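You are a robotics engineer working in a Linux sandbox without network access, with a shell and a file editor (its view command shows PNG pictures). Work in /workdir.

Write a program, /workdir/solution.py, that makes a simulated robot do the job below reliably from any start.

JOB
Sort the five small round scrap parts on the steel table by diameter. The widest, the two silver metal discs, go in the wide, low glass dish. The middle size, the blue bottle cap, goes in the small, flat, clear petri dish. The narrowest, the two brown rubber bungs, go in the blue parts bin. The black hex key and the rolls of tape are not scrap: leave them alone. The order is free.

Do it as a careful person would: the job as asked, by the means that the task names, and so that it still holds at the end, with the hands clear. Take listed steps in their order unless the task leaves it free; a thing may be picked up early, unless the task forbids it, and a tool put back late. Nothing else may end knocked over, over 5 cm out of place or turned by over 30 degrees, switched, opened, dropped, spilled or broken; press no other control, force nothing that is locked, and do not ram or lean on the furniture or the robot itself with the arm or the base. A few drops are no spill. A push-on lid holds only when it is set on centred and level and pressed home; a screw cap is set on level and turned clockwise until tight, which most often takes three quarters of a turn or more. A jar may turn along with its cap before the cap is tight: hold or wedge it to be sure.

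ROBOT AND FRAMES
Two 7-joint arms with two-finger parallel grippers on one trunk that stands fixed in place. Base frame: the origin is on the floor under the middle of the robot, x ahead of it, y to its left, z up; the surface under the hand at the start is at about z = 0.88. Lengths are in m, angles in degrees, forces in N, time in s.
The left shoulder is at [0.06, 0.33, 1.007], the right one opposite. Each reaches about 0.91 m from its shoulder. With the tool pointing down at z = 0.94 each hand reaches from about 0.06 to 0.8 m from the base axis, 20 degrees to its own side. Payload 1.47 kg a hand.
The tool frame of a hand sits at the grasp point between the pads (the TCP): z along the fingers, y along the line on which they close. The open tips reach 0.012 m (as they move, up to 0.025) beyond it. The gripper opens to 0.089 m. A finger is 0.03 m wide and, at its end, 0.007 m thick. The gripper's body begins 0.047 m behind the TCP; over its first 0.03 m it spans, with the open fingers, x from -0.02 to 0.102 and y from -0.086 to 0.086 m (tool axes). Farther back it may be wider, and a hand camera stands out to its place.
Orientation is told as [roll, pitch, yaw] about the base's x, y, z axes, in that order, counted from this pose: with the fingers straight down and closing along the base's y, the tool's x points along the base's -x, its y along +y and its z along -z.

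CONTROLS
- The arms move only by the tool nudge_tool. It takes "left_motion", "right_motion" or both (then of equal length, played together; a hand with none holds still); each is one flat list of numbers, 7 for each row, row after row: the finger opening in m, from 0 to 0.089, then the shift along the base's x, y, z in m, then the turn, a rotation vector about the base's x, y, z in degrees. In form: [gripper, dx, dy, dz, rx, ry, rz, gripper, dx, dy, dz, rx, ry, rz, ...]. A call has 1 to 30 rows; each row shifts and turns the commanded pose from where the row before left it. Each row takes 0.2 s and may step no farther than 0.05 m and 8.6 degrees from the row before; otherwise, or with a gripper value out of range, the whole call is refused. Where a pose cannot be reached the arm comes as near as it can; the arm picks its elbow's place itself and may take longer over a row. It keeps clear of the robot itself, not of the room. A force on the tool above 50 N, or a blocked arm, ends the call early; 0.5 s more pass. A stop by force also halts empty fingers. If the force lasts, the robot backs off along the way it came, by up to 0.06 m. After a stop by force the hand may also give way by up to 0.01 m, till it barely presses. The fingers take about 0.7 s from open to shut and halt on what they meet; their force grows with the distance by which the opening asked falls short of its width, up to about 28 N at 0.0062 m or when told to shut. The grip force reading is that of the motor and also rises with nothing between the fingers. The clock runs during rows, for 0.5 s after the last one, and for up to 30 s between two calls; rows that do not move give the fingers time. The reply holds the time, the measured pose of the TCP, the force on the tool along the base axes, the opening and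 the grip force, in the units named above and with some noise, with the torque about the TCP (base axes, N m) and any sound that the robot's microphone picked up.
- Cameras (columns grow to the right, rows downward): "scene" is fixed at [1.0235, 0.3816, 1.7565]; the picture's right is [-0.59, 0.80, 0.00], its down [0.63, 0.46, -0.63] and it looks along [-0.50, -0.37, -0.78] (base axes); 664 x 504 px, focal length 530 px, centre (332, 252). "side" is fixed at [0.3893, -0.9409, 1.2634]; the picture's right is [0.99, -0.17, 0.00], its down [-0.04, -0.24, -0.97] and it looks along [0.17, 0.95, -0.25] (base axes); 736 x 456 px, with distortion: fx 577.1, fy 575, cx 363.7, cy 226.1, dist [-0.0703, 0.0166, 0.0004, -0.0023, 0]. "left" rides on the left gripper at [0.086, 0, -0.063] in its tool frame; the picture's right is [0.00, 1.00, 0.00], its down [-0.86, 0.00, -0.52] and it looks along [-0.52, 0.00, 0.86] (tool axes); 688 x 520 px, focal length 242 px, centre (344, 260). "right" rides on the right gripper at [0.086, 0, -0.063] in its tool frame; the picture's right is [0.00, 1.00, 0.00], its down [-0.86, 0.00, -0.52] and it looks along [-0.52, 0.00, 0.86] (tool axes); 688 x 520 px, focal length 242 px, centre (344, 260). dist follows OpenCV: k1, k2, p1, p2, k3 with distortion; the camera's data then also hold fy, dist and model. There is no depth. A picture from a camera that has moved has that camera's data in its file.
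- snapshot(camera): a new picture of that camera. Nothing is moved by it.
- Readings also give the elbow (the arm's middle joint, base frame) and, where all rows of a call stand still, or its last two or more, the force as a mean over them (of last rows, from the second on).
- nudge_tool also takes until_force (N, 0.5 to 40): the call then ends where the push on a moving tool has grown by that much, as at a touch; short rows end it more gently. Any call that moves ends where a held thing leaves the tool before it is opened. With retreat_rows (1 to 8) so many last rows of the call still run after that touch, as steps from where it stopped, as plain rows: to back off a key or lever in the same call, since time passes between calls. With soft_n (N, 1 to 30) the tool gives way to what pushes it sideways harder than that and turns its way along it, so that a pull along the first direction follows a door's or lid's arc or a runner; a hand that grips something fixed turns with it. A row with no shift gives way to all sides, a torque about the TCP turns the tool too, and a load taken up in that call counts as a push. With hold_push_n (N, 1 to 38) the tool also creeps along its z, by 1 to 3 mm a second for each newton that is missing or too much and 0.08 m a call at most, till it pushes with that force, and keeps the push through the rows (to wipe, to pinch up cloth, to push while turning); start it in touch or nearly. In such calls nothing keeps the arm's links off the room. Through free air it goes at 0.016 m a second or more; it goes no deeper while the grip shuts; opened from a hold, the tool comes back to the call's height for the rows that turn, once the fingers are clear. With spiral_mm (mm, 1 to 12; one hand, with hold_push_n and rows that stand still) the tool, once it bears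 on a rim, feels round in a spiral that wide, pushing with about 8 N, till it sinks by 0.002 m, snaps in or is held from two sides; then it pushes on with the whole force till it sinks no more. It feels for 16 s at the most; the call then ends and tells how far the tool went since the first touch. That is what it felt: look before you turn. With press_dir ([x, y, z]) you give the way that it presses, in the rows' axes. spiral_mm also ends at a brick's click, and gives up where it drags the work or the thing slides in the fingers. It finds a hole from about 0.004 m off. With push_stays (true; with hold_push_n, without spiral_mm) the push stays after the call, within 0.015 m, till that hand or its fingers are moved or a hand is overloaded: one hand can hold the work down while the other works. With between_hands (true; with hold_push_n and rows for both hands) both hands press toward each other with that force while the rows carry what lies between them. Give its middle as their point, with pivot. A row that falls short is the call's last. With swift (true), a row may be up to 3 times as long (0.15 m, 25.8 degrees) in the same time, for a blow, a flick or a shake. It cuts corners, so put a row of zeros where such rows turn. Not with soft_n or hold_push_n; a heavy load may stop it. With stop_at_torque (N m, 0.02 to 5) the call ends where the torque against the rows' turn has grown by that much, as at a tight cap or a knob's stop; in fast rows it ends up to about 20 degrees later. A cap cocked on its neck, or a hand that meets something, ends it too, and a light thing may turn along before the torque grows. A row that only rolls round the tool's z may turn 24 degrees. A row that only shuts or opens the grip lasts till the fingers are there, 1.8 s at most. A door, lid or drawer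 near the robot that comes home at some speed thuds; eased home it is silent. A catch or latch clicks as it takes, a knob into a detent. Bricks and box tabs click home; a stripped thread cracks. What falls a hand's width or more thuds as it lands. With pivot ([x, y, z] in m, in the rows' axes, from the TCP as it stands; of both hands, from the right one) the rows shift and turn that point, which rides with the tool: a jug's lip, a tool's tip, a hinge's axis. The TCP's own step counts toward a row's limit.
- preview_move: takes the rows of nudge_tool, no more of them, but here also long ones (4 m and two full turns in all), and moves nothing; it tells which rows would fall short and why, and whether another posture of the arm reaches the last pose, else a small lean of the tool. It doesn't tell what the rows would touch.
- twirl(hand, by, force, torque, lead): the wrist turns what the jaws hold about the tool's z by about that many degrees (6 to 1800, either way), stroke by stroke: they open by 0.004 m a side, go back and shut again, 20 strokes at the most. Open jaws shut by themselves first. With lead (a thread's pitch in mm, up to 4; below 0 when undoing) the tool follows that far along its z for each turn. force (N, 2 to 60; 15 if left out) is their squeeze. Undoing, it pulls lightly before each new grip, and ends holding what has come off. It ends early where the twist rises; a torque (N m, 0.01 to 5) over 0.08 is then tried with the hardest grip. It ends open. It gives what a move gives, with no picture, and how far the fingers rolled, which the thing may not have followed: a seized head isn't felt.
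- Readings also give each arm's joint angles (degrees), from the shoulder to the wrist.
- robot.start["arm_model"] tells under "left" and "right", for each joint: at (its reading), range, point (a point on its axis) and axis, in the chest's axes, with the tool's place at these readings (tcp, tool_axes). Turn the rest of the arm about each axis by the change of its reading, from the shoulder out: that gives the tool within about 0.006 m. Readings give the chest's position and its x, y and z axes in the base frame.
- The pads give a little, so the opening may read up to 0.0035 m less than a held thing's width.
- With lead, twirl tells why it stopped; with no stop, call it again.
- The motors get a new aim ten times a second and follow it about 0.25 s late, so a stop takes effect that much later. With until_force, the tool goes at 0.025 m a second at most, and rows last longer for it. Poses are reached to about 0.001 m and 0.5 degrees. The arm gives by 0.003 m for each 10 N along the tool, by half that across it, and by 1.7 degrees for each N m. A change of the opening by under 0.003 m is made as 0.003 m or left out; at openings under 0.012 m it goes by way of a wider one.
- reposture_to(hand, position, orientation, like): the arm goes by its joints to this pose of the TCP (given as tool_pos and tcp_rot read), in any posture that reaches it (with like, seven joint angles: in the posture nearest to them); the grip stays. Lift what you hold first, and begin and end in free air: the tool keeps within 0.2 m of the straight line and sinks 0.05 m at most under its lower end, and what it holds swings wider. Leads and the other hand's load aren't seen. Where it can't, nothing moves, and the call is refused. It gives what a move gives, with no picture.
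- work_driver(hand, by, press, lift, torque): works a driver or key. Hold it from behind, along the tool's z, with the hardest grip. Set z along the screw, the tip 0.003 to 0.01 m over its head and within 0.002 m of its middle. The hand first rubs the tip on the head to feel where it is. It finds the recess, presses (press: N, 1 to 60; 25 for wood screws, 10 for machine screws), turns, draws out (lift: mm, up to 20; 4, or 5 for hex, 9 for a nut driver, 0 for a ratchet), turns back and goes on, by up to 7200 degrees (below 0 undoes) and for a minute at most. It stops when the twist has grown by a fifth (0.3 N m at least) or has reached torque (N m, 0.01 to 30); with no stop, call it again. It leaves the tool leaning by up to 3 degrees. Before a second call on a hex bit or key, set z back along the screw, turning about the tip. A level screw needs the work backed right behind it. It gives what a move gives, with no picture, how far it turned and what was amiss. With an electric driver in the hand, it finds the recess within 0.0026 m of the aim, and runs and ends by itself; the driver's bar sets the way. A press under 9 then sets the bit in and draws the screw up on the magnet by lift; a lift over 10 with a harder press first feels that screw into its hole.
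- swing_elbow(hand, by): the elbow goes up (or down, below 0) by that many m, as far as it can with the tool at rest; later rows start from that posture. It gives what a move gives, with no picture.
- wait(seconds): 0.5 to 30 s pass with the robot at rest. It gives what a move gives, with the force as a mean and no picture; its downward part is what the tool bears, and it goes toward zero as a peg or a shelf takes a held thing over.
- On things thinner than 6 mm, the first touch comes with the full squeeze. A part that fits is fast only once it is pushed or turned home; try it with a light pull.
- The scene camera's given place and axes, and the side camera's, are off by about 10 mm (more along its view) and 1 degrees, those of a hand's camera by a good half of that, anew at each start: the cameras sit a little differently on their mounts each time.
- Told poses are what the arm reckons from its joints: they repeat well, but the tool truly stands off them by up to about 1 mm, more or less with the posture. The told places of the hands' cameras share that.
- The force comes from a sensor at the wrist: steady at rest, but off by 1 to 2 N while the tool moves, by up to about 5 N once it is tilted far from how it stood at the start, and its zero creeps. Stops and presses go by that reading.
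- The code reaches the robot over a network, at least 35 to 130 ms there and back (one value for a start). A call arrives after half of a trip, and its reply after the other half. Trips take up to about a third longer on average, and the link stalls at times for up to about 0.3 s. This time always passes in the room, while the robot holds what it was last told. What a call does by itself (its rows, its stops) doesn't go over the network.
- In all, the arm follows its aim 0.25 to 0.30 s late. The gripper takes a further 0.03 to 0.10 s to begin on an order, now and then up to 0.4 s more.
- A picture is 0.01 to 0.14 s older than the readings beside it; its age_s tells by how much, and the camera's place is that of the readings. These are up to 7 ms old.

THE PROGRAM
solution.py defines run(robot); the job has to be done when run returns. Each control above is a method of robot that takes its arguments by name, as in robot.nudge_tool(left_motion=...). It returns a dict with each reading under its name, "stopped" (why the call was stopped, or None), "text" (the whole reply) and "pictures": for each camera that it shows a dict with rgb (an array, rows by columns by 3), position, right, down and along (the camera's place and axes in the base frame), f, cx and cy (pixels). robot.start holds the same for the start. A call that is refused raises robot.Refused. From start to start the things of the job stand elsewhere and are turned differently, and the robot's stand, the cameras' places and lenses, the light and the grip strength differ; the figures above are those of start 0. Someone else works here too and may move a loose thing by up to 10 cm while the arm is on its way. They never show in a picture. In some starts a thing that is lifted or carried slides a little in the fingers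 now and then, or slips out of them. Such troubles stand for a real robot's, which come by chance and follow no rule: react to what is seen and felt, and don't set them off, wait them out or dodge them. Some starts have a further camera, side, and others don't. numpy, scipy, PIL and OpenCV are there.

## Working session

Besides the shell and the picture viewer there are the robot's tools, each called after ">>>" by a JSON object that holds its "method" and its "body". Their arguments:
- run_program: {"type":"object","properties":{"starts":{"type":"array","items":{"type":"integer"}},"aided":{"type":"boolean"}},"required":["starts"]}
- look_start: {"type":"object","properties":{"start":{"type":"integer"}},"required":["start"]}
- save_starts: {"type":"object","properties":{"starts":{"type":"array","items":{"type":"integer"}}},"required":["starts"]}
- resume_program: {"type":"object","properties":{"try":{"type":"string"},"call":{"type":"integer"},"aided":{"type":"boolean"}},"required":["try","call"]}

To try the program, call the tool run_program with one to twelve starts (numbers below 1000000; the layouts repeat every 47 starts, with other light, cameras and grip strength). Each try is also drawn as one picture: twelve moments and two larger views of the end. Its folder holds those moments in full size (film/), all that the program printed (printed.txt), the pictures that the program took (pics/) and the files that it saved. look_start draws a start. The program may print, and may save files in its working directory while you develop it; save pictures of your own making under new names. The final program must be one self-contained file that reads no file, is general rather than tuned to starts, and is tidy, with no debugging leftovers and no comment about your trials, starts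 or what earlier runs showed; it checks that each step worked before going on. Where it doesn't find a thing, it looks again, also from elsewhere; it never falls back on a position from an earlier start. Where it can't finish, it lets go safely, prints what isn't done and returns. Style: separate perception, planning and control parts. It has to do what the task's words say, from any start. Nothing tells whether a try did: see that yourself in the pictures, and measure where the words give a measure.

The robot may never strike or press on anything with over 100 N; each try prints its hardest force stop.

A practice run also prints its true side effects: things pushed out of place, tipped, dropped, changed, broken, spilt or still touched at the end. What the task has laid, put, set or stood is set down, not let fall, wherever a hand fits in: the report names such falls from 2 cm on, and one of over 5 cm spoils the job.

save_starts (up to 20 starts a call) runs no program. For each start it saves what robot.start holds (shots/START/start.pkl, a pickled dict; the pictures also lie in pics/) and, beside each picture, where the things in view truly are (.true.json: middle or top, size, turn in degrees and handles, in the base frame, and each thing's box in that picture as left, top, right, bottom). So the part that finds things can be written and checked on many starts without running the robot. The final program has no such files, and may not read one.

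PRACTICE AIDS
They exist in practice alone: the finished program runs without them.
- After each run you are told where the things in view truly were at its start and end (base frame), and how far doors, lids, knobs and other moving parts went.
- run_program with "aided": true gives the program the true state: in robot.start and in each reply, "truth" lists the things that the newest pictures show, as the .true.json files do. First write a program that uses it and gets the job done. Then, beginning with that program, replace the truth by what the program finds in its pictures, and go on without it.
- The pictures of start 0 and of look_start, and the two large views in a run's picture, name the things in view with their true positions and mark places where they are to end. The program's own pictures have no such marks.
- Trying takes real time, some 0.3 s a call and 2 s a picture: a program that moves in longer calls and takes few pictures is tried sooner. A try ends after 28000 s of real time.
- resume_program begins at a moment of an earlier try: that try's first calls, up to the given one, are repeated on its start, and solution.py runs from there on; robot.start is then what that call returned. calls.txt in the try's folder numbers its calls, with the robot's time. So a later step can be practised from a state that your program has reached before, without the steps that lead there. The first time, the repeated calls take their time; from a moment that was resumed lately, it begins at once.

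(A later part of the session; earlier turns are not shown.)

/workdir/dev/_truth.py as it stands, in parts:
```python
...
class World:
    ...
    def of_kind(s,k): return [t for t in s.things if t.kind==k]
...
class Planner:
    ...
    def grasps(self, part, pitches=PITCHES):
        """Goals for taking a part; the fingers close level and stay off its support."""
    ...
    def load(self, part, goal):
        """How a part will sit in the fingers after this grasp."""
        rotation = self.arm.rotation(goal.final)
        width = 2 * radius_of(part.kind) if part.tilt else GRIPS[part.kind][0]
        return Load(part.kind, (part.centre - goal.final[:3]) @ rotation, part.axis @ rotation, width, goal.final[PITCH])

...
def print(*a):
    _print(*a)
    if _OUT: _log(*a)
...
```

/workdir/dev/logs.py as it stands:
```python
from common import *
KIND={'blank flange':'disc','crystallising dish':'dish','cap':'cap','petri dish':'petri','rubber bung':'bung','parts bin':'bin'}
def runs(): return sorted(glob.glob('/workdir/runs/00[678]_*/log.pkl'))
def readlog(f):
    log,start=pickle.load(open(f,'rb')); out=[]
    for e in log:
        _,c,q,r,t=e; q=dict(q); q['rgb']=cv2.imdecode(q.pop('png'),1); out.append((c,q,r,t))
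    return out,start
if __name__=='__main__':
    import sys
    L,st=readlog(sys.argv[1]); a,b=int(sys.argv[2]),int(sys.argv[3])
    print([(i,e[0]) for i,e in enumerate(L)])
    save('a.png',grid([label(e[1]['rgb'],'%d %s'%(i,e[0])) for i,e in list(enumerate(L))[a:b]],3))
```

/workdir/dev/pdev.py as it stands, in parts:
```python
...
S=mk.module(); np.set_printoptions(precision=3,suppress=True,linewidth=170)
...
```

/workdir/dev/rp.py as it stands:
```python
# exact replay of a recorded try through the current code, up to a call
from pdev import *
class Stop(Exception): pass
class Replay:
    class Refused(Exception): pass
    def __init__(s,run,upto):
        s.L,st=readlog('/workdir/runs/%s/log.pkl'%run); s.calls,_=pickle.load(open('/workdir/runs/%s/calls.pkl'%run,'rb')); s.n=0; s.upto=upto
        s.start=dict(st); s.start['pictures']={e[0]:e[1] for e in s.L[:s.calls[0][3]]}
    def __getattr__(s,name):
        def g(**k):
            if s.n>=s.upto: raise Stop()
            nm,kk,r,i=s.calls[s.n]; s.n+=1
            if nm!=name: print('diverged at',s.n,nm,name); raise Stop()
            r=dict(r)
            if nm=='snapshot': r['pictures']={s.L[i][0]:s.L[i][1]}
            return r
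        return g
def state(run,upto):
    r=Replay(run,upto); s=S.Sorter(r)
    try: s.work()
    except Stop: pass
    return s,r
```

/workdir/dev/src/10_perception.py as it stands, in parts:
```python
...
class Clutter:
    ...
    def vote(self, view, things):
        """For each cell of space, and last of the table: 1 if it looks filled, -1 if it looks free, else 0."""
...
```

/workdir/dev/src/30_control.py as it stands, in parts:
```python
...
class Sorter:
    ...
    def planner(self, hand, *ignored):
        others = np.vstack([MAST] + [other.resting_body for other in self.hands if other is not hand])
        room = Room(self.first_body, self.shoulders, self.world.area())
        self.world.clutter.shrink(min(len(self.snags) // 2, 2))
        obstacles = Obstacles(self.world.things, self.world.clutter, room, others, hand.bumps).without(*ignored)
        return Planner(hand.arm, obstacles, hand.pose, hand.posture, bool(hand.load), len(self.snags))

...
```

>>> {"method": "run_program", "body": {"starts": [17,21,23,24,25,26,27,28,29,30], "aided": true}}

```text
start 17: the program ran to its end; ended at 490 s after 284 calls; force stops 0; side effects: none; picture: runs/011_start17/film.png
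truly, at the start (base frame, m): blank flange middle [0.721, 0.227, 0.89], turned -45.0 degrees; crystallising dish middle [0.562, 0.109, 0.922], turned -45.0 degrees; blank flange middle [0.735, 0.099, 0.89], turned -45.0 degrees; cap middle [0.523, -0.085, 0.893], turned -45.0 degrees; petri dish middle [0.632, -0.146, 0.887], turned -151.0 degrees; rubber bung middle [0.469, -0.053, 0.895], turned -57.0 degrees; parts bin middle [0.875, -0.013, 0.942], turned -147.0 degrees; rubber bung middle [0.838, -0.251, 0.895], turned -175.0 degrees; grey spray bottle trigger middle [0.623, 0.549, 1.135], turned to -0.0 degrees (shut 0.0, open 20.0); grey spray bottle middle [0.607, 0.573, 1.035], turned -55.0 degrees; lab wipes box middle [0.545, 0.398, 1.051], turned -56.0 degrees
truly, at the end (base frame, m): blank flange middle [0.542, 0.137, 0.894], turned -60.0 degrees; crystallising dish middle [0.562, 0.109, 0.922], turned -45.0 degrees; blank flange middle [0.564, 0.072, 0.894], turned -94.0 degrees; cap middle [0.634, -0.146, 0.897], turned -38.0 degrees; petri dish middle [0.632, -0.146, 0.887], turned -151.0 degrees; rubber bung middle [0.925, -0.012, 0.899], turned -126.0 degrees; parts bin middle [0.874, -0.01, 0.942], turned -146.0 degrees; rubber bung middle [0.896, 0.044, 0.901], turned 61.0 degrees; grey spray bottle trigger middle [0.623, 0.549, 1.135], turned to -0.0 degrees (shut 0.0, open 20.0); lab wipes box middle [0.545, 0.398, 1.051], turned -56.0 degrees
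truly, parts that move: grey spray bottle trigger turns from 0 (shut) to 20 (open) degrees: -0 at the start, -0 to -0 on the way, -0 at the end
Trouble: the disc isn't where it was.
Trouble: no hand can get at the bung.
Trouble: no hand can get at the bung.
Trouble: no hand can get at the bung.
Trouble: the bung slipped out of the fingers.
All five parts are sorted.
calls 284 t 490 cpu 131 take 6 slide_bin 8 hand_over 3 look_closely 13 recover 5 swing 3

start 21: the program ran to its end; ended at 223 s after 118 calls; force stops 0; side effects: none; picture: runs/011_start21/film.png
truly, at the start (base frame, m): blank flange middle [0.615, 0.262, 0.89], turned -45.0 degrees; crystallising dish middle [0.428, 0.158, 0.922], turned 134.0 degrees; blank flange middle [0.768, 0.101, 0.89], turned -110.0 degrees; cap middle [0.417, -0.049, 0.893], turned -45.0 degrees; petri dish middle [0.575, -0.099, 0.887], turned 23.0 degrees; rubber bung middle [0.494, -0.023, 0.895], turned 51.0 degrees; parts bin middle [0.89, -0.051, 0.942], turned 143.0 degrees; rubber bung middle [0.506, -0.301, 0.895], turned -39.0 degrees; lab wipes box middle [0.439, 0.433, 1.051], turned -56.0 degrees; masking tape roll middle [0.665, -0.29, 0.904], turned -45.0 degrees
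truly, at the end (base frame, m): blank flange middle [0.439, 0.193, 0.894], turned -121.0 degrees; crystallising dish middle [0.428, 0.158, 0.922], turned 134.0 degrees; blank flange middle [0.461, 0.122, 0.894], turned -130.0 degrees; cap middle [0.577, -0.099, 0.897], turned -59.0 degrees; petri dish middle [0.575, -0.099, 0.887], turned 23.0 degrees; rubber bung middle [0.861, -0.039, 0.899], turned -19.0 degrees; parts bin middle [0.806, -0.049, 0.942], turned 143.0 degrees; rubber bung middle [0.816, -0.007, 0.899], turned 66.0 degrees; grey spray bottle trigger middle [0.517, 0.585, 1.135], turned to -0.0 degrees (shut 0.0, open 20.0); lab wipes box middle [0.439, 0.433, 1.051], turned -56.0 degrees; yellow spray bottle trigger middle [0.637, -0.682, 1.185], turned to -0.0 degrees (shut 0.0, open 20.0)
truly, parts that move: grey spray bottle trigger turns from 0 (shut) to 20 (open) degrees: -0 at the start, -0 to -0 on the way, -0 at the end; yellow spray bottle trigger turns from 0 (shut) to 20 (open) degrees: -0 at the start, -0 to -0 on the way, -0 at the end
Trouble: something is in the bin's way.
All five parts are sorted.
calls 118 t 223 cpu 44 take 5 slide_bin 1 recover 1 swing 2

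start 23: the program ran to its end; ended at 192 s after 98 calls; force stops 0; side effects: none; picture: runs/011_start23/film.png
truly, at the start (base frame, m): blank flange middle [0.65, 0.227, 0.89], turned -45.0 degrees; crystallising dish middle [0.491, 0.109, 0.922], turned -45.0 degrees; blank flange middle [0.678, 0.026, 0.89], turned -64.0 degrees; cap middle [0.453, -0.085, 0.893], turned -45.0 degrees; petri dish middle [0.492, -0.249, 0.887], turned -116.0 degrees; rubber bung middle [0.619, -0.186, 0.895], turned -133.0 degrees; parts bin middle [0.868, -0.051, 0.942], turned -145.0 degrees; rubber bung middle [0.533, -0.421, 0.895], turned 55.0 degrees
truly, at the end (base frame, m): blank flange middle [0.499, 0.146, 0.894], turned -107.0 degrees; crystallising dish middle [0.491, 0.109, 0.922], turned -45.0 degrees; blank flange middle [0.517, 0.078, 0.894], turned -57.0 degrees; cap middle [0.492, -0.249, 0.897], turned -52.0 degrees; petri dish middle [0.492, -0.25, 0.887], turned -116.0 degrees; rubber bung middle [0.869, -0.005, 0.899], turned -85.0 degrees; parts bin middle [0.868, -0.051, 0.942], turned -145.0 degrees; rubber bung middle [0.821, 0.012, 0.899], turned 73.0 degrees; grey spray bottle trigger middle [0.552, 0.549, 1.135], turned to -0.0 degrees (shut 0.0, open 20.0); lab wipes box middle [0.474, 0.398, 1.051], turned -56.0 degrees
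truly, parts that move: grey spray bottle trigger turns from 0 (shut) to 20 (open) degrees: -0 at the start, -0 to -0 on the way, -0 at the end; yellow spray bottle trigger turns from 0 (shut) to 20 (open) degrees: -0 at the start, -0 to -0 on the way, -0 at the end
All five parts are sorted.
calls 98 t 191 cpu 30 take 5 swing 1

start 24: the program ran to its end; ended at 205 s after 110 calls; force stops 0; side effects: none; picture: runs/011_start24/film.png
truly, at the start (base frame, m): blank flange middle [0.615, 0.262, 0.89], turned -45.0 degrees; crystallising dish middle [0.456, 0.145, 0.922], turned -45.0 degrees; blank flange middle [0.703, 0.167, 0.89], turned 22.0 degrees; cap middle [0.417, -0.049, 0.893], turned -45.0 degrees; petri dish middle [0.594, -0.186, 0.887], turned -135.0 degrees; rubber bung middle [0.617, 0.004, 0.895], turned 118.0 degrees; parts bin middle [0.827, -0.054, 0.942], turned -22.0 degrees; rubber bung middle [0.547, -0.468, 0.895], turned -15.0 degrees; lab wipes box middle [0.439, 0.433, 1.051], turned -56.0 degrees
truly, at the end (base frame, m): blank flange middle [0.426, 0.122, 0.894], turned -8.0 degrees; crystallising dish middle [0.456, 0.145, 0.922], turned -45.0 degrees; blank flange middle [0.493, 0.151, 0.894], turned 15.0 degrees; cap middle [0.595, -0.184, 0.897], turned -8.0 degrees; petri dish middle [0.594, -0.187, 0.887], turned -135.0 degrees; rubber bung middle [0.849, -0.043, 0.899], turned 102.0 degrees; parts bin middle [0.827, -0.054, 0.942], turned -22.0 degrees; rubber bung middle [0.829, -0.097, 0.901], turned 142.0 degrees; grey spray bottle trigger middle [0.517, 0.585, 1.135], turned to -0.0 degrees (shut 0.0, open 20.0); lab wipes box middle [0.439, 0.433, 1.051], turned -56.0 degrees
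truly, parts that move: grey spray bottle trigger turns from 0 (shut) to 20 (open) degrees: -0 at the start, -0 to -0 on the way, -0 at the end; yellow spray bottle trigger turns from 0 (shut) to 20 (open) degrees: -0 at the start, -0 to -0 on the way, -0 at the end
Trouble: the bung slipped out of the fingers.
All five parts are sorted.
calls 110 t 205 cpu 34 take 6 recover 1

start 25: the program ran to its end; ended at 207 s after 108 calls; force stops 0; side effects: none; picture: runs/011_start25/film.png
truly, at the start (base frame, m): blank flange middle [0.651, 0.226, 0.89], turned -45.0 degrees; crystallising dish middle [0.472, 0.129, 0.922], turned 44.0 degrees; blank flange middle [0.861, 0.075, 0.89], turned -159.0 degrees; cap middle [0.453, -0.085, 0.893], turned -45.0 degrees; petri dish middle [0.509, -0.414, 0.887], turned 150.0 degrees; rubber bung middle [0.679, 0.095, 0.895], turned -164.0 degrees; parts bin middle [0.769, -0.122, 0.942], turned -144.0 degrees; rubber bung middle [0.661, -0.441, 0.895], turned 49.0 degrees; lab wipes box middle [0.475, 0.398, 1.051], turned -56.0 degrees
truly, at the end (base frame, m): blank flange middle [0.489, 0.162, 0.894], turned -118.0 degrees; crystallising dish middle [0.472, 0.129, 0.922], turned 44.0 degrees; blank flange middle [0.496, 0.087, 0.894], turned 156.0 degrees; cap middle [0.51, -0.415, 0.897], turned -87.0 degrees; petri dish middle [0.51, -0.414, 0.887], turned 150.0 degrees; rubber bung middle [0.754, -0.049, 0.899], turned 164.0 degrees; parts bin middle [0.769, -0.122, 0.942], turned -144.0 degrees; rubber bung middle [0.803, -0.164, 0.899], turned -106.0 degrees; grey spray bottle trigger middle [0.553, 0.549, 1.135], turned to -0.0 degrees (shut 0.0, open 20.0); lab wipes box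 middle [0.475, 0.398, 1.051], turned -56.0 degrees
truly, parts that move: grey spray bottle trigger turns from 0 (shut) to 20 (open) degrees: -0 at the start, -0 to -0 on the way, -0 at the end; yellow spray bottle trigger turns from 0 (shut) to 20 (open) degrees: -0 at the start, -0 to -0 on the way, -0 at the end
All five parts are sorted.
calls 108 t 206 cpu 33 take 5 swing 3

start 26: the program ran to its end; ended at 213 s after 121 calls; force stops 0; side effects: none; picture: runs/011_start26/film.png
truly, at the start (base frame, m): blank flange middle [0.615, 0.262, 0.89], turned -45.0 degrees; crystallising dish middle [0.456, 0.145, 0.922], turned -45.0 degrees; blank flange middle [0.677, 0.159, 0.89], turned -174.0 degrees; cap middle [0.417, -0.049, 0.893], turned -45.0 degrees; petri dish middle [0.484, -0.141, 0.887], turned 22.0 degrees; rubber bung middle [0.554, 0.05, 0.895], turned -38.0 degrees; parts bin middle [0.755, -0.028, 0.942], turned -81.0 degrees; rubber bung middle [0.558, -0.46, 0.895], turned 131.0 degrees; lab wipes box middle [0.439, 0.433, 1.051], turned -56.0 degrees; masking tape roll middle [0.665, -0.29, 0.904], turned -45.0 degrees
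truly, at the end (base frame, m): blank flange middle [0.471, 0.178, 0.894], turned -122.0 degrees; crystallising dish middle [0.456, 0.145, 0.922], turned -45.0 degrees; blank flange middle [0.458, 0.109, 0.894], turned 143.0 degrees; cap middle [0.486, -0.142, 0.897], turned -59.0 degrees; petri dish middle [0.484, -0.141, 0.887], turned 22.0 degrees; rubber bung middle [0.776, -0.057, 0.899], turned -50.0 degrees; parts bin middle [0.755, -0.028, 0.942], turned -81.0 degrees; rubber bung middle [0.752, 0.002, 0.899], turned -143.0 degrees; grey spray bottle trigger middle [0.517, 0.585, 1.135], turned to -0.0 degrees (shut 0.0, open 20.0); lab wipes box middle [0.439, 0.433, 1.051], turned -56.0 degrees; yellow spray bottle trigger middle [0.637, -0.682, 1.185], turned to -0.0 degrees (shut 0.0, open 20.0)
truly, parts that move: yellow spray bottle trigger turns from 0 (shut) to 20 (open) degrees: -0 at the start, -0 to -0 on the way, -0 at the end; grey spray bottle trigger turns from 0 (shut) to 20 (open) degrees: -0 at the start, -0 to -0 on the way, -0 at the end
Trouble: the bung slipped out of the fingers.
All five parts are sorted.
calls 121 t 213 cpu 37 take 6 recover 1 swing 1

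start 27: the program ran to its end; ended at 193 s after 102 calls; force stops 0; side effects: none; picture: runs/011_start27/film.png
truly, at the start (base frame, m): blank flange middle [0.65, 0.227, 0.89], turned -45.0 degrees; crystallising dish middle [0.491, 0.109, 0.922], turned -45.0 degrees; blank flange middle [0.866, 0.193, 0.89], turned -38.0 degrees; cap middle [0.453, -0.085, 0.893], turned -45.0 degrees; petri dish middle [0.523, -0.276, 0.887], turned -10.0 degrees; rubber bung middle [0.47, -0.171, 0.895], turned 86.0 degrees; parts bin middle [0.833, -0.052, 0.942], turned -26.0 degrees; rubber bung middle [0.615, -0.394, 0.895], turned -156.0 degrees; lab wipes box middle [0.474, 0.398, 1.051], turned -56.0 degrees
truly, at the end (base frame, m): blank flange middle [0.518, 0.138, 0.894], turned 10.0 degrees; crystallising dish middle [0.491, 0.109, 0.922], turned -45.0 degrees; blank flange middle [0.507, 0.063, 0.894], turned -106.0 degrees; cap middle [0.524, -0.276, 0.897], turned -39.0 degrees; petri dish middle [0.523, -0.276, 0.887], turned -10.0 degrees; rubber bung middle [0.83, -0.044, 0.899], turned -169.0 degrees; parts bin middle [0.833, -0.052, 0.942], turned -26.0 degrees; rubber bung middle [0.84, -0.101, 0.899], turned -159.0 degrees; grey spray bottle trigger middle [0.552, 0.549, 1.135], turned to -0.0 degrees (shut 0.0, open 20.0); lab wipes box middle [0.474, 0.398, 1.051], turned -56.0 degrees
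truly, parts that move: grey spray bottle trigger turns from 0 (shut) to 20 (open) degrees: -0 at the start, -0 to -0 on the way, -0 at the end; yellow spray bottle trigger turns from 0 (shut) to 20 (open) degrees: -0 at the start, -0 to -0 on the way, -0 at the end
All five parts are sorted.
calls 102 t 193 cpu 30 take 5 swing 3

start 28: the program ran to its end; ended at 262 s after 137 calls; force stops 0; side effects: none; picture: runs/011_start28/film.png
truly, at the start (base frame, m): blank flange middle [0.651, 0.226, 0.89], turned -45.0 degrees; crystallising dish middle [0.491, 0.109, 0.922], turned -45.0 degrees; blank flange middle [0.881, 0.025, 0.89], turned 132.0 degrees; cap middle [0.453, -0.085, 0.893], turned -45.0 degrees; petri dish middle [0.496, -0.161, 0.887], turned 44.0 degrees; rubber bung middle [0.596, -0.22, 0.895], turned -61.0 degrees; parts bin middle [0.754, -0.118, 0.942], turned 24.0 degrees; rubber bung middle [0.595, -0.386, 0.895], turned -130.0 degrees; lab wipes box middle [0.475, 0.398, 1.051], turned -56.0 degrees
truly, at the end (base frame, m): blank flange middle [0.634, 0.179, 0.89], turned -46.0 degrees; crystallising dish middle [0.491, 0.109, 0.922], turned -45.0 degrees; blank flange middle [0.538, 0.131, 0.894], turned -174.0 degrees; cap middle [0.497, -0.162, 0.897], turned -47.0 degrees; petri dish middle [0.496, -0.162, 0.887], turned 44.0 degrees; rubber bung middle [0.596, -0.22, 0.895], turned -61.0 degrees; parts bin middle [0.754, -0.118, 0.942], turned 24.0 degrees; rubber bung middle [0.595, -0.386, 0.895], turned -130.0 degrees; hex key middle [0.778, 0.184, 0.882], turned -45.0 degrees; lab wipes box middle [0.475, 0.398, 1.051], turned -56.0 degrees; grey spray bottle trigger middle [0.553,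 0.549, 1.135], turned to -0.0 degrees (shut 0.0, open 20.0); tall glass jar middle [0.784, 0.526, 0.975], turned -45.0 degrees; grey spray bottle middle [0.536, 0.573, 1.035], turned -55.0 degrees
truly, parts that move: grey spray bottle trigger turns from 0 (shut) to 20 (open) degrees: -0 at the start, -0 to -0 on the way, -0 at the end
 on the disc.
Trouble: the left arm didn't take its new posture.
Trouble: the left arm didn't take its new posture.
Trouble: the left arm didn't take its new posture.
Trouble: the left arm didn't take its new posture.
Trouble: the left arm didn't take its new posture.
Trouble: the left arm didn't take its new posture.
Trouble: the left arm didn't take its new posture.
Trouble: the left arm didn't take its new posture.
Trouble: the left arm didn't take its new posture.
Trouble: the left arm didn't take its new posture.
Trouble: the left arm didn't take its new posture.
Trouble: the left arm didn't take its new posture.
Trouble: the left arm didn't take its new posture.
Trouble: the left arm didn't take its new posture.
Trouble: the left arm didn't take its new posture.
Trouble: the left arm didn't take its new posture.
Trouble: the left arm didn't take its new posture.
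Trouble: the left arm didn't take its new posture.
Trouble: the left arm didn't take its new posture.
Trouble: the left arm didn't take its new posture.
Trouble: the left arm didn't take its new posture.
Trouble: the left arm didn't take its new posture.
Trouble: the left arm didn't take its new posture.
Trouble: the left arm didn't take its new posture.
Trouble: the left arm didn't take its new posture.
Trouble: the left arm didn't take its new posture.
Trouble: the left arm didn't take its new posture.
Trouble: the left arm didn't take its new posture.
Trouble: the left arm didn't take its new posture.
Trouble: the left arm didn't take its new posture.
Trouble: the left arm didn't take its new posture.
Trouble: the left arm didn't take its new posture.
Trouble: the left arm didn't take its new posture.
Trouble: the left arm didn't take its new posture.
Trouble: the left arm didn't take its new posture.
Trouble: the left arm didn't take its new posture.
Trouble: the left arm didn't take its new posture.
Trouble: the left arm didn't take its new posture.
Trouble: the left arm didn't take its new posture.
Trouble: the left arm didn't take its new posture.
Trouble: the left arm didn't take its new posture.
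Trouble: the left arm didn't take its new posture.
Trouble: the left arm didn't take its new posture.
Trouble: the left arm didn't take its new posture.
Trouble: the left arm didn't take its new posture.
Trouble: the left arm didn't take its new posture.
Not done: a disc is not in the dish; a bung is not in the bin; a bung is not in the bin.
calls 137 t 262 cpu 91 take 26 recover 24 swing 49

start 29: the program ran to its end; ended at 250 s after 133 calls; force stops 0; side effects: none; picture: runs/011_start29/film.png
truly, at the start (base frame, m): blank flange middle [0.65, 0.227, 0.89], turned -45.0 degrees; crystallising dish middle [0.491, 0.109, 0.922], turned -45.0 degrees; blank flange middle [0.739, 0.127, 0.89], turned 13.0 degrees; cap middle [0.453, -0.085, 0.893], turned -45.0 degrees; petri dish middle [0.504, -0.163, 0.887], turned -124.0 degrees; rubber bung middle [0.555, -0.244, 0.895], turned 64.0 degrees; parts bin middle [0.764, -0.115, 0.942], turned -147.0 degrees; rubber bung middle [0.572, -0.544, 0.895], turned -99.0 degrees; grey spray bottle trigger middle [0.552, 0.549, 1.135], turned to -0.0 degrees (shut 0.0, open 20.0); lab wipes box middle [0.474, 0.398, 1.051], turned -56.0 degrees; grey spray bottle middle [0.536, 0.573, 1.035], turned -55.0 degrees; large glass jar middle [0.51, 0.785, 0.885], turned -45.0 degrees
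truly, at the end (base frame, m): blank flange middle [0.515, 0.141, 0.894], turned -49.0 degrees; crystallising dish middle [0.491, 0.109, 0.922], turned -45.0 degrees; blank flange middle [0.497, 0.067, 0.894], turned -28.0 degrees; cap middle [0.505, -0.164, 0.897], turned -45.0 degrees; petri dish middle [0.504, -0.163, 0.887], turned -124.0 degrees; rubber bung middle [0.782, -0.15, 0.899], turned -59.0 degrees; parts bin middle [0.765, -0.115, 0.942], turned -147.0 degrees; rubber bung middle [0.785, -0.088, 0.899], turned -93.0 degrees; grey spray bottle trigger middle [0.552, 0.549, 1.135], turned to -0.0 degrees (shut 0.0, open 20.0); lab wipes box middle [0.474, 0.398, 1.051], turned -56.0 degrees
truly, parts that move: grey spray bottle trigger turns from 0 (shut) to 20 (open) degrees: -0 at the start, -0 to -0 on the way, -0 at the end; yellow spray bottle trigger turns from 0 (shut) to 20 (open) degrees: -0 at the start, -0 to -0 on the way, -0 at the end
Trouble: the disc slipped out of the fingers.
Trouble: the fingers closed to 0 mm on the disc.
All five parts are sorted.
calls 133 t 249 cpu 43 take 7 recover 2 swing 1

start 30: the program ran to its end; ended at 241 s after 126 calls; force stops 0; side effects: none; picture: runs/011_start30/film.png
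truly, at the start (base frame, m): blank flange middle [0.65, 0.227, 0.89], turned -45.0 degrees; crystallising dish middle [0.439, 0.138, 0.922], turned -124.0 degrees; blank flange middle [0.685, 0.121, 0.89], turned 58.0 degrees; cap middle [0.453, -0.085, 0.893], turned -45.0 degrees; petri dish middle [0.487, -0.288, 0.887], turned 169.0 degrees; rubber bung middle [0.593, 0.053, 0.895], turned -80.0 degrees; parts bin middle [0.829, -0.073, 0.942], turned -105.0 degrees; rubber bung middle [0.617, -0.255, 0.895], turned -75.0 degrees; lab wipes box middle [0.474, 0.398, 1.051], turned -56.0 degrees
truly, at the end (base frame, m): blank flange middle [0.452, 0.109, 0.894], turned -76.0 degrees; crystallising dish middle [0.439, 0.138, 0.922], turned -124.0 degrees; blank flange middle [0.441, 0.178, 0.894], turned -2.0 degrees; cap middle [0.487, -0.289, 0.897], turned -44.0 degrees; petri dish middle [0.487, -0.288, 0.887], turned 169.0 degrees; rubber bung middle [0.892, -0.121, 0.901], turned 14.0 degrees; parts bin middle [0.829, -0.073, 0.942], turned -105.0 degrees; rubber bung middle [0.849, -0.061, 0.899], turned -51.0 degrees; grey spray bottle trigger middle [0.552, 0.549, 1.135], turned to -0.0 degrees (shut 0.0, open 20.0); lab wipes box middle [0.474, 0.398, 1.051], turned -56.0 degrees
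truly, parts that move: grey spray bottle trigger turns from 0 (shut) to 20 (open) degrees: -0 at the start, -0 to -0 on the way, -0 at the end
Trouble: the bung slipped out of the fingers.
Trouble: the bung doesn't show where it was set down.
All five parts are sorted.
calls 126 t 240 cpu 42 take 6 look_closely 1 recover 2 swing 3
```

```bash
cd /workdir/runs; grep -n -m1 -B22 -A22 "didn't take" 011_start28/trace.txt | grep -v seen | cut -c1-200; cat > /workdir/dev/t13.py <<'E'
from pdev import *
for f in sorted(glob.glob('/workdir/runs/01[01]*/calls.pkl')):
    calls,_=pickle.load(open(f,'rb')); n=0; prev=None
    for i,(nm,k,r,_) in enumerate(calls):
        if nm=='reposture_to':
            h=k['hand']; q=np.array(r[h+'_joint angles']); d=np.abs(q-k['like']).max()
            if d>8 and n<3: n+=1; print(f.split('/')[-2],i+1,'from',np.round(prev[h+'_joint angles']),'like',np.round(k['like']),'got',q.round(), r['text'][:0])
        if nm!='snapshot': prev=r
_,st=readlog('/workdir/runs/011_start28/log.pkl'); print(st['arm_model']['left']['range'],st['arm_model']['right']['range'])
E
cd ../dev; python t13.py
```

```text
96-  #58 repos l n0 g0.000 t110 [0.7387, 0.0707, 1.066] [13, 21, 9, 94, -30, 20, 33] gap 0.0237 F [0.0, 0.4, -0.8]  
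97-  #59 nudge l n7 g0.000 t113 [0.526, 0.1301, 1.0657] [28, -12, 7, 126, -49, 51, 86] gap 0.0237 F [-0.1, 0.5, -0.9]  
98-  #60 nudge l n1 g0.000 t114 [0.5267, 0.1284, 1.0329] [28, -9, 8, 128, -52, 48, 91] gap 0.0237 F [-0.2, 0.5, -0.6]  
99-  #61 snap left pic 18
101-set_down left goal c0.6 d0 [0.531 0.131 0.923] [46. 45.  0.] 0.884 cpu 22
102-enter goal c0.6 d0 [0.531 0.131 0.923] [46. 45.  0.] cpu 22
103-  #62 nudge l n9 g0.000 F t119 [0.531, 0.1314, 0.928] [25, 0, 8, 133, -67, 40, 108] gap 0.0237 F [-0.1, 0.7, -0.9]  
104-  #63 nudge l n7 g0.000 F t121 [0.53, 0.1297, 0.9208] [26, 1, 8, 133, -69, 40, 110] gap 0.0237 F [-0.8, 0.5, 3.5]  
105-  #64 nudge l n1 g0.040 t122 [0.5304, 0.1305, 0.9188] [25, 2, 8, 133, -69, 39, 111] gap 0.0396 F [-0.1, 0.7, 0.3]  
106-  #65 nudge l n2 g0.040 t123 [0.5307, 0.131, 0.9377] [26, -1, 8, 133, -66, 40, 107] gap 0.0396 F [0.0, 0.6, 0.3]  
107-  #66 nudge l n7 g0.040 t125 [0.5263, 0.1288, 1.0338] [27, -10, 8, 128, -52, 48, 91] gap 0.0396 F [-0.1, 0.5, 0.1]  
108-  #67 snap left pic 19
110-sort disc(0.634,0.179) cpu 22
111-search  cpu 22
112-best_transfer disc(0.634,0.179) dish(0.492,0.111) cpu 22
113-  -> ('left', np.float64(0.4), 0, 0)
114-take left disc(0.634,0.179) 0.0 cpu 23
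115-  #68 nudge l n4 g0.040 t128 [0.5817, 0.1541, 1.033] [24, 2, 0, 110, -18, 54, 51] gap 0.0396 F [-0.1, 0.6, 0.2]  
116-swing  cpu 24
117-  #69 repos l n0 g0.000 t130 [0.5813, 0.1543, 1.034] [24, 2, 0, 110, -18, 54, 51] gap 0.0396 F [0.0, 0.4, 0.3]  
118:Trouble: the left arm didn't take its new posture.
119-recover cpu 24
120-  #70 snap left pic 20
122-survey cpu 24
123-swing  cpu 24
124-  #71 repos l n0 g0.000 t132 [0.5813, 0.1544, 1.0338] [24, 2, 0, 110, -18, 54, 51] gap 0.0396 F [-0.2, 0.5, 0.2]  
125-Trouble: the left arm didn't take its new posture.
126-sort bung(0.595,-0.386) cpu 24
127-search  cpu 24
128-best_transfer bung(0.595,-0.386) bin(0.753,-0.118,24,0) cpu 24
129-  -> ('right', np.float64(2.2), 0, 0)
130-take right bung(0.595,-0.386) -0.0 cpu 27
131-swing  cpu 27
132-  #72 repos l n0 g0.000 t137 [0.5813, 0.1544, 1.0338] [24, 2, 0, 110, -18, 54, 51] gap 0.0396 F [0.1, 0.5, 0.1]  
133-Trouble: the left arm didn't take its new posture.
134-recover cpu 27
135-  #73 snap left pic 21
137-survey cpu 28
138-swing  cpu 28
139-  #74 repos l n0 g0.000 t139 [0.5813, 0.1544, 1.0338] [24, 2, 0, 110, -18, 54, 51] gap 0.0396 F [-0.1, 0.6, 0.3]  
140-Trouble: the left arm didn't take its new posture.
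010_start23 279 from [  88.   55. -143.   85.   44.  120.    0.] like [  67.   66. -154.   81.   61.  136.  -12.] got [  88.   55. -143.   85.   44.  120.    0.] 
010_start23 348 from [ 126.   36. -135.   92.   14.  106.   58.] like [ 158.   23. -148.   92.   -1.  104.   74.] got [ 149.   26. -143.   92.    3.  104.   70.] 
010_start23 366 from [ 136.   10. -142.   88.   15.   68.  -16.] like [ 163.    8. -165.   88.    9.   67.  -12.] got [ 154.    8. -157.   88.   10.   67.  -13.] 
011_start28 69 from [ 24.   2.  -0. 110. -18.  54.  51.] like [ 50.   2. -27. 110. -17.  53.  51.] got [ 24.   2.  -0. 110. -18.  54.  51.] 
011_start28 71 from [ 24.   2.  -0. 110. -18.  54.  51.] like [ -2.   2.  26. 110. -19.  54.  52.] got [ 24.   2.  -0. 110. -18.  54.  51.] 
011_start28 72 from [ 24.   2.  -0. 110. -18.  54.  51.] like [ -2.   2.  26. 110. -19.  54.  52.] got [ 24.   2.  -0. 110. -18.  54.  51.] 
011_start30 43 from [ 40.  -3. -20. 109.  -4.  76. -54.] like [ 15.  -3.   5. 110.  -3.  76. -56.] got [ 23.  -3.  -3. 109.  -4.  76. -55.] 
011_start30 44 from [ 23.  -3.  -3. 109.  -4.  76. -55.] like [-12.  -3.  31. 110.  -2.  75. -57.] got [  3.  -3.  17. 109.  -2.  76. -56.] 
[[-175.0, 175.0], [-116.0, 118.0], [-175.0, 175.0], [-3.0, 181.0], [-175.0, 175.0], [-95.0, 178.0], [-175.0, 175.0]] [[-175.0, 175.0], [-116.0, 118.0], [-175.0, 175.0], [-3.0, 181.0], [-175.0, 175.0], [-95.0, 178.0], [-175.0, 175.0]]
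```

```bash
cd /workdir/runs; grep -v "^  #\|^search\|^enter" 011_start17/trace.txt | cut -c1-200 | sed -e 's/\*\?\(petri\|dish\|cap\|disc\)([^)]*) \?//g' | sed -n '34,175p' | uniq
```

```text
  -> ('left', np.float64(2.2), 0, 0)
take left 0.0 cpu 29
swing  cpu 30
  seen bung(0.838,-0.251) bin(0.873,-0.012,213,0) bung(0.469,-0.052) 
swing  cpu 31
  seen bung(0.838,-0.251) bin(0.873,-0.012,213,0) *bung(0.469,-0.053) 
set_down left goal c0.1 d0 [0.542 0.137 0.918] [-29.  -1.   0.] 0.884 cpu 31
  seen bung(0.838,-0.251) bin(0.873,-0.012,213,0) *bung(0.469,-0.052) 
sort bung(0.838,-0.251) cpu 32
best_transfer bung(0.838,-0.251) bin(0.873,-0.012,213,0) cpu 32
  -> ('right', np.float64(21.2), 58, 23)
draw_bin_closer bin(0.873,-0.012,213,0) cpu 33
slide_bin left bin(0.873,-0.012,213,0) [-0.107 -0.014] 0.474 cpu 35
  seen *bung(0.838,-0.250) bin(0.873,-0.012,213,0) *bung(0.469,-0.052) 
look_closely [ 0.873 -0.012] left cpu 36
  seen *bung(0.838,-0.251) *bin(0.874,-0.013,213,0) bung(0.469,-0.052) 
  seen *bung(0.838,-0.251) bin(0.874,-0.013,213,0) *bung(0.469,-0.053) 
  seen *bung(0.838,-0.251) *bin(0.766,-0.027,240,0) *bung(0.469,-0.053) 
sort bung(0.838,-0.251) cpu 41
best_transfer bung(0.838,-0.251) bin(0.766,-0.027,240,0) cpu 41
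  -> None
draw_bin_closer bin(0.766,-0.027,240,0) cpu 41
hand_over bung(0.838,-0.251)  cpu 41
look_closely [ 0.838 -0.251] cpu 42
  seen *bung(0.838,-0.250) *bin(0.767,-0.028,240,0) bung(0.469,-0.053) 
Trouble: no hand can get at the bung.
recover cpu 43
  seen *bung(0.838,-0.250) *bin(0.768,-0.028,240,0) bung(0.469,-0.053) 
survey cpu 44
  seen *bung(0.838,-0.250) *bin(0.767,-0.027,240,0) *bung(0.469,-0.052) 
sort bung(0.469,-0.052) cpu 47
best_transfer bung(0.469,-0.052) bin(0.767,-0.027,240,0) cpu 47
  -> ('right', np.float64(1.7), 0, 0)
take right bung(0.469,-0.052) -0.0 cpu 48
  seen bung(0.838,-0.250) bin(0.767,-0.027,240,0) *bung(0.469,-0.052) 
  seen *bung(0.838,-0.250) *bin(0.767,-0.027,240,0) 
set_down right goal c0.8 d0 [ 0.781 -0.012  0.924] [  3.  24. -12.] 0.884 cpu 50
  seen *bung(0.838,-0.250) *bin(0.767,-0.027,240,0) *bung(0.799,-0.013)
sort bung(0.838,-0.250) cpu 50
best_transfer bung(0.838,-0.250) bin(0.767,-0.027,240,0) cpu 50
  -> None
draw_bin_closer bin(0.767,-0.027,240,0) cpu 50
hand_over bung(0.838,-0.250)  cpu 51
look_closely [ 0.838 -0.25 ] cpu 51
  seen *bung(0.839,-0.251) *bin(0.768,-0.027,240,0) *bung(0.799,-0.013)
Trouble: no hand can get at the bung.
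recover cpu 52
  seen *bung(0.839,-0.250) *bin(0.768,-0.027,240,0) *bung(0.799,-0.013)
survey cpu 53
  seen *bung(0.838,-0.250) *bin(0.767,-0.027,240,0) *bung(0.799,-0.013)
sort bung(0.838,-0.250) cpu 56
best_transfer bung(0.838,-0.250) bin(0.767,-0.027,240,0) cpu 56
  -> None
draw_bin_closer bin(0.767,-0.027,240,0) cpu 57
hand_over bung(0.838,-0.250)  cpu 57
look_closely [ 0.838 -0.25 ] cpu 57
  seen *bung(0.838,-0.250) *bin(0.768,-0.027,240,0) *bung(0.799,-0.013)
Trouble: no hand can get at the bung.
recover cpu 58
  seen *bung(0.838,-0.250) *bin(0.769,-0.027,240,0) *bung(0.799,-0.013)
survey cpu 59
  seen *bung(0.838,-0.250) *bin(0.767,-0.027,240,0) *bung(0.799,-0.013)
put_bin_back cpu 62
slide_bin left bin(0.767,-0.027,240,0) [0.106 0.014] -0.475 cpu 63
  seen *bung(0.839,-0.250) *bin(0.768,-0.027,240,0) *bung(0.800,-0.013)
  seen *bung(0.839,-0.250) *bin(0.874,-0.010,213,0) *bung(0.909,-0.012)
sort bung(0.839,-0.250) cpu 69
best_transfer bung(0.839,-0.250) bin(0.874,-0.010,213,0) cpu 69
  -> ('right', np.float64(20.1), 53, 22)
draw_bin_closer bin(0.874,-0.010,213,0) cpu 70
slide_bin left bin(0.874,-0.010,213,0) [-0.089  0.012] 0.498 cpu 72
  seen *bung(0.839,-0.250) bin(0.874,-0.010,213,0) *bung(0.910,-0.012)
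look_closely [ 0.874 -0.01 ] left cpu 73
  seen *bung(0.838,-0.250) *bin(0.874,-0.011,213,0) *bung(0.909,-0.013)
  seen *bung(0.839,-0.249) bin(0.874,-0.011,213,0) *bung(0.909,-0.012)
  seen *bung(0.839,-0.250) *bin(0.784,0.001,242,0) *bung(0.818,0.017)
put_bin_back cpu 78
slide_bin left bin(0.784,0.001,242,0) [ 0.09  -0.014] -0.509 cpu 79
  seen *bung(0.838,-0.250) *bin(0.784,0.001,242,0) *bung(0.818,0.017)
  seen *bung(0.838,-0.250) *bin(0.873,-0.010,213,0) *bung(0.912,-0.012)
sort bung(0.838,-0.250) cpu 85
best_transfer bung(0.838,-0.250) bin(0.873,-0.010,213,0) cpu 85
  -> ('right', np.float64(20.7), 62, 22)
draw_bin_closer bin(0.873,-0.010,213,0) cpu 86
slide_bin left bin(0.873,-0.010,213,0) [-0.089  0.012] 0.498 cpu 87
  seen *bung(0.838,-0.250) bin(0.873,-0.010,213,0) *bung(0.912,-0.012)
look_closely [ 0.873 -0.01 ] left cpu 88
  seen *bung(0.838,-0.250) *bin(0.873,-0.010,213,0) *bung(0.912,-0.012)
  seen *bung(0.838,-0.250) bin(0.873,-0.010,213,0) *bung(0.912,-0.011)
  seen *bung(0.838,-0.250) *bin(0.785,0.002,242,0) *bung(0.826,0.021)
put_bin_back cpu 93
slide_bin left bin(0.785,0.002,242,0) [ 0.089 -0.014] -0.504 cpu 94
  seen *bung(0.837,-0.251) *bin(0.785,0.001,242,0) *bung(0.826,0.020)
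  seen *bung(0.838,-0.250) *bin(0.873,-0.011,213,0) *bung(0.920,-0.014)
sort bung(0.838,-0.250) cpu 100
best_transfer bung(0.838,-0.250) bin(0.873,-0.011,213,0) cpu 100
  -> ('right', np.float64(20.7), 58, 22)
draw_bin_closer bin(0.873,-0.011,213,0) cpu 101
slide_bin left bin(0.873,-0.011,213,0) [-0.1   -0.013] 0.469 cpu 103
  seen *bung(0.839,-0.250) bin(0.873,-0.011,213,0) *bung(0.920,-0.014)
look_closely [ 0.873 -0.011] left cpu 104
  seen *bung(0.838,-0.249) *bin(0.873,-0.011,213,0) *bung(0.919,-0.014)
  seen *bung(0.838,-0.251) bin(0.873,-0.011,213,0) *bung(0.920,-0.015)
  seen *bung(0.838,-0.250) *bin(0.773,-0.026,240,0) *bung(0.821,-0.005)
put_bin_back cpu 109
slide_bin left bin(0.773,-0.026,240,0) [0.1   0.013] -0.473 cpu 110
  seen *bung(0.838,-0.250) *bin(0.773,-0.026,240,0) *bung(0.820,-0.005)
  seen *bung(0.838,-0.250) *bin(0.873,-0.009,213,0) *bung(0.926,-0.012)
sort bung(0.838,-0.250) cpu 116
best_transfer bung(0.838,-0.250) bin(0.873,-0.009,213,0) cpu 116
  -> ('right', np.float64(20.5), 59, 22)
draw_bin_closer bin(0.873,-0.009,213,0) cpu 117
take right bung(0.838,-0.250) 0.385 cpu 117
swing  cpu 117
  seen *bung(0.838,-0.250) bin(0.873,-0.009,213,0) bung(0.926,-0.012)
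  seen *bin(0.873,-0.009,213,0) *bung(0.925,-0.012)
set_down right goal c18.9 d57 [0.841 0.029 0.984] [ 9. 45. -8.] 0.884 cpu 119
Trouble: the bung slipped out of the fingers.
recover cpu 119
  seen *bin(0.873,-0.010,213,0) *bung(0.925,-0.012)
survey cpu 119
  seen *bin(0.873,-0.010,213,0) bung(0.925,-0.012)
look_closely [ 0.838 -0.25 ] cpu 125
  seen *bin(0.873,-0.010,214,0) *bung(0.926,-0.011)
look_closely [ 0.469 -0.052] cpu 126
  seen bin(0.873,-0.010,214,0) bung(0.926,-0.011)
look_closely [ 0.633 -0.146] cpu 126
  seen bin(0.873,-0.010,214,0) bung(0.926,-0.011)
look_closely [0.562 0.11 ] cpu 126
  seen bin(0.873,-0.010,214,0) bung(0.926,-0.011)
look_closely [ 0.873 -0.01 ] cpu 127
  seen *bin(0.873,-0.010,214,0) *bung(0.924,-0.011) *bung(0.894,0.043,19,99)
survey cpu 128
  seen *bin(0.873,-0.010,214,0) bung(0.924,-0.011) bung(0.894,0.043,19,99)
All five parts are sorted.
calls 284 t 490 cpu 131 take 6 slide_bin 8 hand_over 3 look_closely 13 recover 5 swing 3
```

```bash
cd /workdir/dev; grep -n -B8 -m2 "^best_transfer bung" ../runs/011_start17/trace.txt | grep "#" | cut -c1-40; cat > t11.py <<'E'
from rp import *
s,r=state('011_start17',int(sys.argv[1]))
w=s.world; b=[t for t in w.of_kind('bung') if t.xy[0]>.8][0]; box=w.of_kind('bin')[0]; print(box)
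C=w.clutter; i,j=((b.xy-C.origin[:2])/C.CELL).round().astype(int)
np.set_printoptions(linewidth=250); print((C.heights[i-20:i+8,j-10:j+18]*1000).astype(int))
h=s.hands[1]
for seed in range(4):
  for ig in ([],[box]):
    P=S.replace(s.planner(h,b,*ig),seed=seed); G=P.grasps(b); print(seed,len(ig),[('%.1f'%g.cost,np.degrees(g.final[3:]).round()) for g in G[:3]])
E
python t11.py 91
```

```text
128-  #75 nudge l n7 g0.000 F t142 [0.54
129-  #76 nudge l n1 g0.040 t143 [0.5423
130-  #77 nudge l n2 g0.040 t144 [0.5414
131-  #78 nudge l n7 g0.040 t146 [0.542,
132-  #79 snap left pic 23
158-  #93 nudge l n3 g0.040 t173 [0.6595
159-  #94 snap scene pic 27
160-  #95 snap right pic 28
161-  #96 snap left pic 29
162-  #97 snap side pic 30
Trouble: the disc isn't where it was.
Thing(kind='bin', xy=array([ 0.767, -0.026]), yaw=np.float64(4.1906046735400455), tilt=0.0, floor=0.88)
[[ 0  0  0  0  0  0  0  0  0  0  0  0  0  0  0  0  0  0  0  0  0  0  0  0  0  0  0  0]
 [ 0  0  0  0  0  0  0  0  0  0  0  0  0  0  0  0  0  0  0  0  0  0  0  0  0  0  0  0]
 [ 6  6  0  0  0  0  0  0  0  0  0  0  0  0  0  0  0  0  0  0  0  0  0  0  0  0  0  0]
 [ 6 28 40 40  0  0  0  0  0  0  0  0  0  0  0  0  0  0  0  0  0  0  0  0  0  0  0  0]
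 [64 64 52 52 40  0  0  0  0  0  0  0  0  0  0  0  0  0  0  0  0  0  0  0  0  0  0  0]
 [64 64 64 64 52 52  0  0  0  0  0  0  0  0  0  0  0  0  0  0  0  0  0  0  0  0  0  0]
 [64 64 64 64 64 64 52  0  0  0  0  0  0  0  0  0  0  0  0  0  0  0  0  0  0  0  0  0]
 [52 52 52 64 64 64 52 52  0  0  0  0  0  0  0  0  0  0  0  0  0  0  0  0  0  0  0  0]
 [ 0 28 40 40 52 64 64 52  0  0  0  0  0  0  0  0  0  0  0  0  0  0  0  0  0  0  0  0]
 [88 88 88 28 52 64 64 52  0  0  0  0  0  0  0  0  0  0  0  0  0  0  0  0  0  0  0  0]
 [88 88 88 88 76 76 64 52 52  0  0  0  0  0  0  0  0  0  0  0  0  0  0  0  0  0  0  0]
 [88 88 88 88 88 76 64 64 52  0  0  0  0  0  0  0  0  0  0  0  0  0  0  0  0  0  0  0]
 [88 88 88 88 88 52 64 64 52  0  0  0  0  0  0  0  0  0  0  0  0  0  0  0  0  0  0  0]
 [76 76 76 52 64 64 64 64 52  0  0  0  0  0  0  0  0  0  0  0  0  0  0  0  0  0  0  0]
 [76 76 40 52 64 64 64 52 52  0  0  0  0  0  0  0  0  0  0  0  0  0  0  0  0  0  0  0]
 [64 52 52 64 64 64 64 52 40  0  0  0  0  0  0  0  0  0  0  0  0  0  0  0  0  0  0  0]
 [64 64 64 64 64 64 52 40 28  0  0  0  0  0  0  0  0  0  0  0  0  0  0  0  0  0  0  0]
 [64 64 64 64 52 52 40  0  0  0  0  0  0  0  0  0  0  0  0  0  0  0  0  0  0  0  0  0]
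 [52 52 52 52 52 40  0  0  0  0  0  0  0  0  0  0  0  0  0  0  0  0  0  0  0  0  0  0]
 [ 0  0  0  0  0  0  0  0  0  0  0  0  0  0  0  0  0  0  0  0  0  0  0  0  0  0  0  0]
 [ 0  0  0  0  0  0  0  0  0  0  0  0  0  0  0  0  0  0  0  0  0  0  0  0  0  0  0  0]
 [ 0  0  0  0  0  0  0  0  0  0  0  0  0  0  0  0  0  0  0  0  0  0  0  0  0  0  0  0]
 [ 0  0  0  0  0  0  0  0  0  0  0  0  0  0  0  0  0  0  0  0  0  0  0  0  0  0  0  0]
 [ 0  0  0  0  0  0  0  0  0  0  0  0  0  0  0  0  0  0  0  0  0  0  0  0  0  0  0  0]
 [ 0  0  0  0  0  0  0  0  0  0  0  0  0  0  0  0  0  0  0  0  0  0  0  0  0  0  0  0]
 [ 0  0  0  0  0  0  0  0  0  0  0  0  0  0  0  0  0  0  0  0  0  0  0  0  0  0  0  0]
 [ 0  0  0  0  0  0  0  0  0  0  0  0  0  0  0  0  0  0  0  0  0  0  0  0  0  0  0  0]
 [ 0  0  0  0  0  0  0  0  0  0  0  0  0  0  0  0  0  0  0  0  0  0  0  0  0  0  0  0]]
0 0 [('1.4', array([27., 23.,  0.])), ('2.6', array([23., 26.,  0.])), ('3.1', array([35., 27.,  0.]))]
0 1 [('1.4', array([27., 23.,  0.])), ('2.6', array([23., 26.,  0.])), ('3.0', array([38., 26.,  0.]))]
1 0 [('1.4', array([27., 23.,  0.])), ('2.6', array([22., 27.,  0.])), ('2.8', array([34., 26.,  0.]))]
1 1 [('1.4', array([27., 23.,  0.])), ('2.6', array([22., 27.,  0.])), ('2.8', array([34., 26.,  0.]))]
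2 0 [('1.6', array([26., 24.,  0.])), ('2.3', array([35., 25.,  0.])), ('2.6', array([21., 22.,  0.]))]
2 1 [('1.6', array([26., 24.,  0.])), ('2.3', array([35., 25.,  0.])), ('2.6', array([21., 22.,  0.]))]
3 0 [('1.5', array([25., 24.,  0.])), ('2.3', array([35., 25.,  0.])), ('3.1', array([23., 27.,  0.]))]
3 1 [('1.5', array([28., 23.,  0.])), ('2.7', array([28., 26.,  0.])), ('3.1', array([18., 23.,  0.]))]
```

```bash
cd /workdir/dev; cat >> t11.py <<'E'
L=s.hands[0]; print(L.resting,L.pose,np.degrees(L.posture).round())
P=s.planner(h,b); G=P.grasps(b)
m=(C.heights>.1)&(C.cells[...,1]<.2); print(C.cells[m],C.heights[m])
E
python t11.py 97 | tail -32
```

```text
 [ 64  64  76  76  76  76  76   0   0   0   0   0   0   0   0   0   0   0   0   0   0   0   0   0   0   0   0   0]
 [ 52  52  76  76  76  76  76  64   0   0   0   0   0   0   0   0   0   0   0   0   0   0   0   0   0   0   0   0]
 [ 28  76  88  88  76 100 100  64  40   0   0   0   0   0   0   0   0   0   0   0   0   0   0   0   0   0   0   0]
 [ 88 100 100  88  76 100 100  64  52   0   0   0   0   0   0   0   0   0   0   0   0   0   0   0   0   0   0   0]
 [ 88 100 100  88  88  88  88  76  52   0   0   0   0   0   0   0   0   0   0   0   0   0   0   0   0   0   0   0]
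 [ 88 100 100  88  88  88  88  76  52   0   0   0   0   0   0   0   0   0   0   0   0   0   0   0   0   0   0   0]
 [ 88 100 100  88  88  76  64  64  52   0   0   0   0   0   0   0   0   0   0   0   0   0   0   0   0   0   0   0]
 [ 88  88  88  88  76  76  64  64  52   0   0   0   0   0   0   0   0   0   0   0   0   0   0   0   0   0   0   0]
 [ 88  88  88  76  76  76  64  52  52   0   0   0   0   0   0   0   0   0   0   0   0   0   0   0   0   0   0   0]
 [ 76  88  88  64  64  64  64  52  40   0   0   0   0   0   0   0   0   0   0   0   0   0   0   0   0   0   0   0]
 [ 76  76  64  64  64  64  52  40   0   0   0   0   0   0   0   0   0   0   0   0   0   0   0   0   0   0   0   0]
 [ 64  64  64  64  64  52  40   0   0   0   0   0   0   0   0   0   0   0   0   0   0   0   0   0   0   0   0   0]
 [ 64  64  52  52  52   0   0   0   0   0   0   0   0   0   0   0   0   0   0   0   0   0   0   0   0   0   0   0]
 [ 52  52  40   0   0   0   0   0   0   0   0   0   0   0   0   0   0   0   0   0   0   0   0   0   0   0   0   0]
 [  0   0   0   0   0   0   0   0   0   0   0   0   0   0   0   0   0   0   0   0   0   0   0   0   0   0   0   0]
 [  0   0   0   0   0   0   0   0   0   0   0   0   0   0   0   0   0   0   0   0   0   0   0   0   0   0   0   0]
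 [  0   0   0   0   0   0   0   0   0   0   0   0   0   0   0   0   0   0   0   0   0   0   0   0   0   0   0   0]
 [  0   0   0   0   0   0   0   0   0   0   0   0   0   0   0   0   0   0   0   0   0   0   0   0   0   0   0   0]
 [  0   0   0   0   0   0   0   0   0   0   0   0   0   0   0   0   0   0   0   0   0   0   0   0   0   0   0   0]
 [  0   0   0   0   0   0   0   0   0   0   0   0   0   0   0   0   0   0   0   0   0   0   0   0   0   0   0   0]
 [  0   0   0   0   0   0   0   0   0   0   0   0   0   0   0   0   0   0   0   0   0   0   0   0   0   0   0   0]
 [  0   0   0   0   0   0   0   0   0   0   0   0   0   0   0   0   0   0   0   0   0   0   0   0   0   0   0   0]]
0 0 []
0 1 []
1 0 []
1 1 []
2 0 []
2 1 [('4.0', array([17., 19.,  0.]))]
3 0 []
3 1 []
False [ 0.659 -0.048  1.052  0.043  0.634 -0.003] [-97. -41. 110.  87.  55.  46. -27.]
[] []
```

```bash
cd /workdir/dev; cat > t14.py <<'E'
from rp import *
import copy
f0=S.World.adopt; f1=S.World.claims
V=[]
def claims(self,views): self._views=views; return f1(self,views)
f2=S.World.observe
def obs(self,p,*a):
    r=f2(self,p,*a)
    V.append([(v.camera.name,v.camera.eye,self.clutter.vote(v,self.things)) for v in self._views]); TH.append([S.replace(t) for t in self.things]); return r
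S.World.claims=claims; S.World.observe=obs
for n in sys.argv[1:]:
    V=[];TH=[]; s,r=state('011_start'+n,140); T=r.L[0][3]
    pickle.dump(([[(a,b,np.packbits(c>0),np.packbits(c<0),c.shape) for a,b,c in x] for x in V],[[vars(t) for t in x] for x in TH],T),open('/tmp/votes%s.pkl'%n,'wb')); print(n,len(V),flush=True)
E
export OMP_NUM_THREADS=1; (python t14.py 17 21 23 24 25 & python t14.py 26 27 28 29 30; wait) | grep -v Trouble
```

```text
26 21
17 30
27 18
21 22
23 19
28 34
24 21
25 18
29 24
30 24
```

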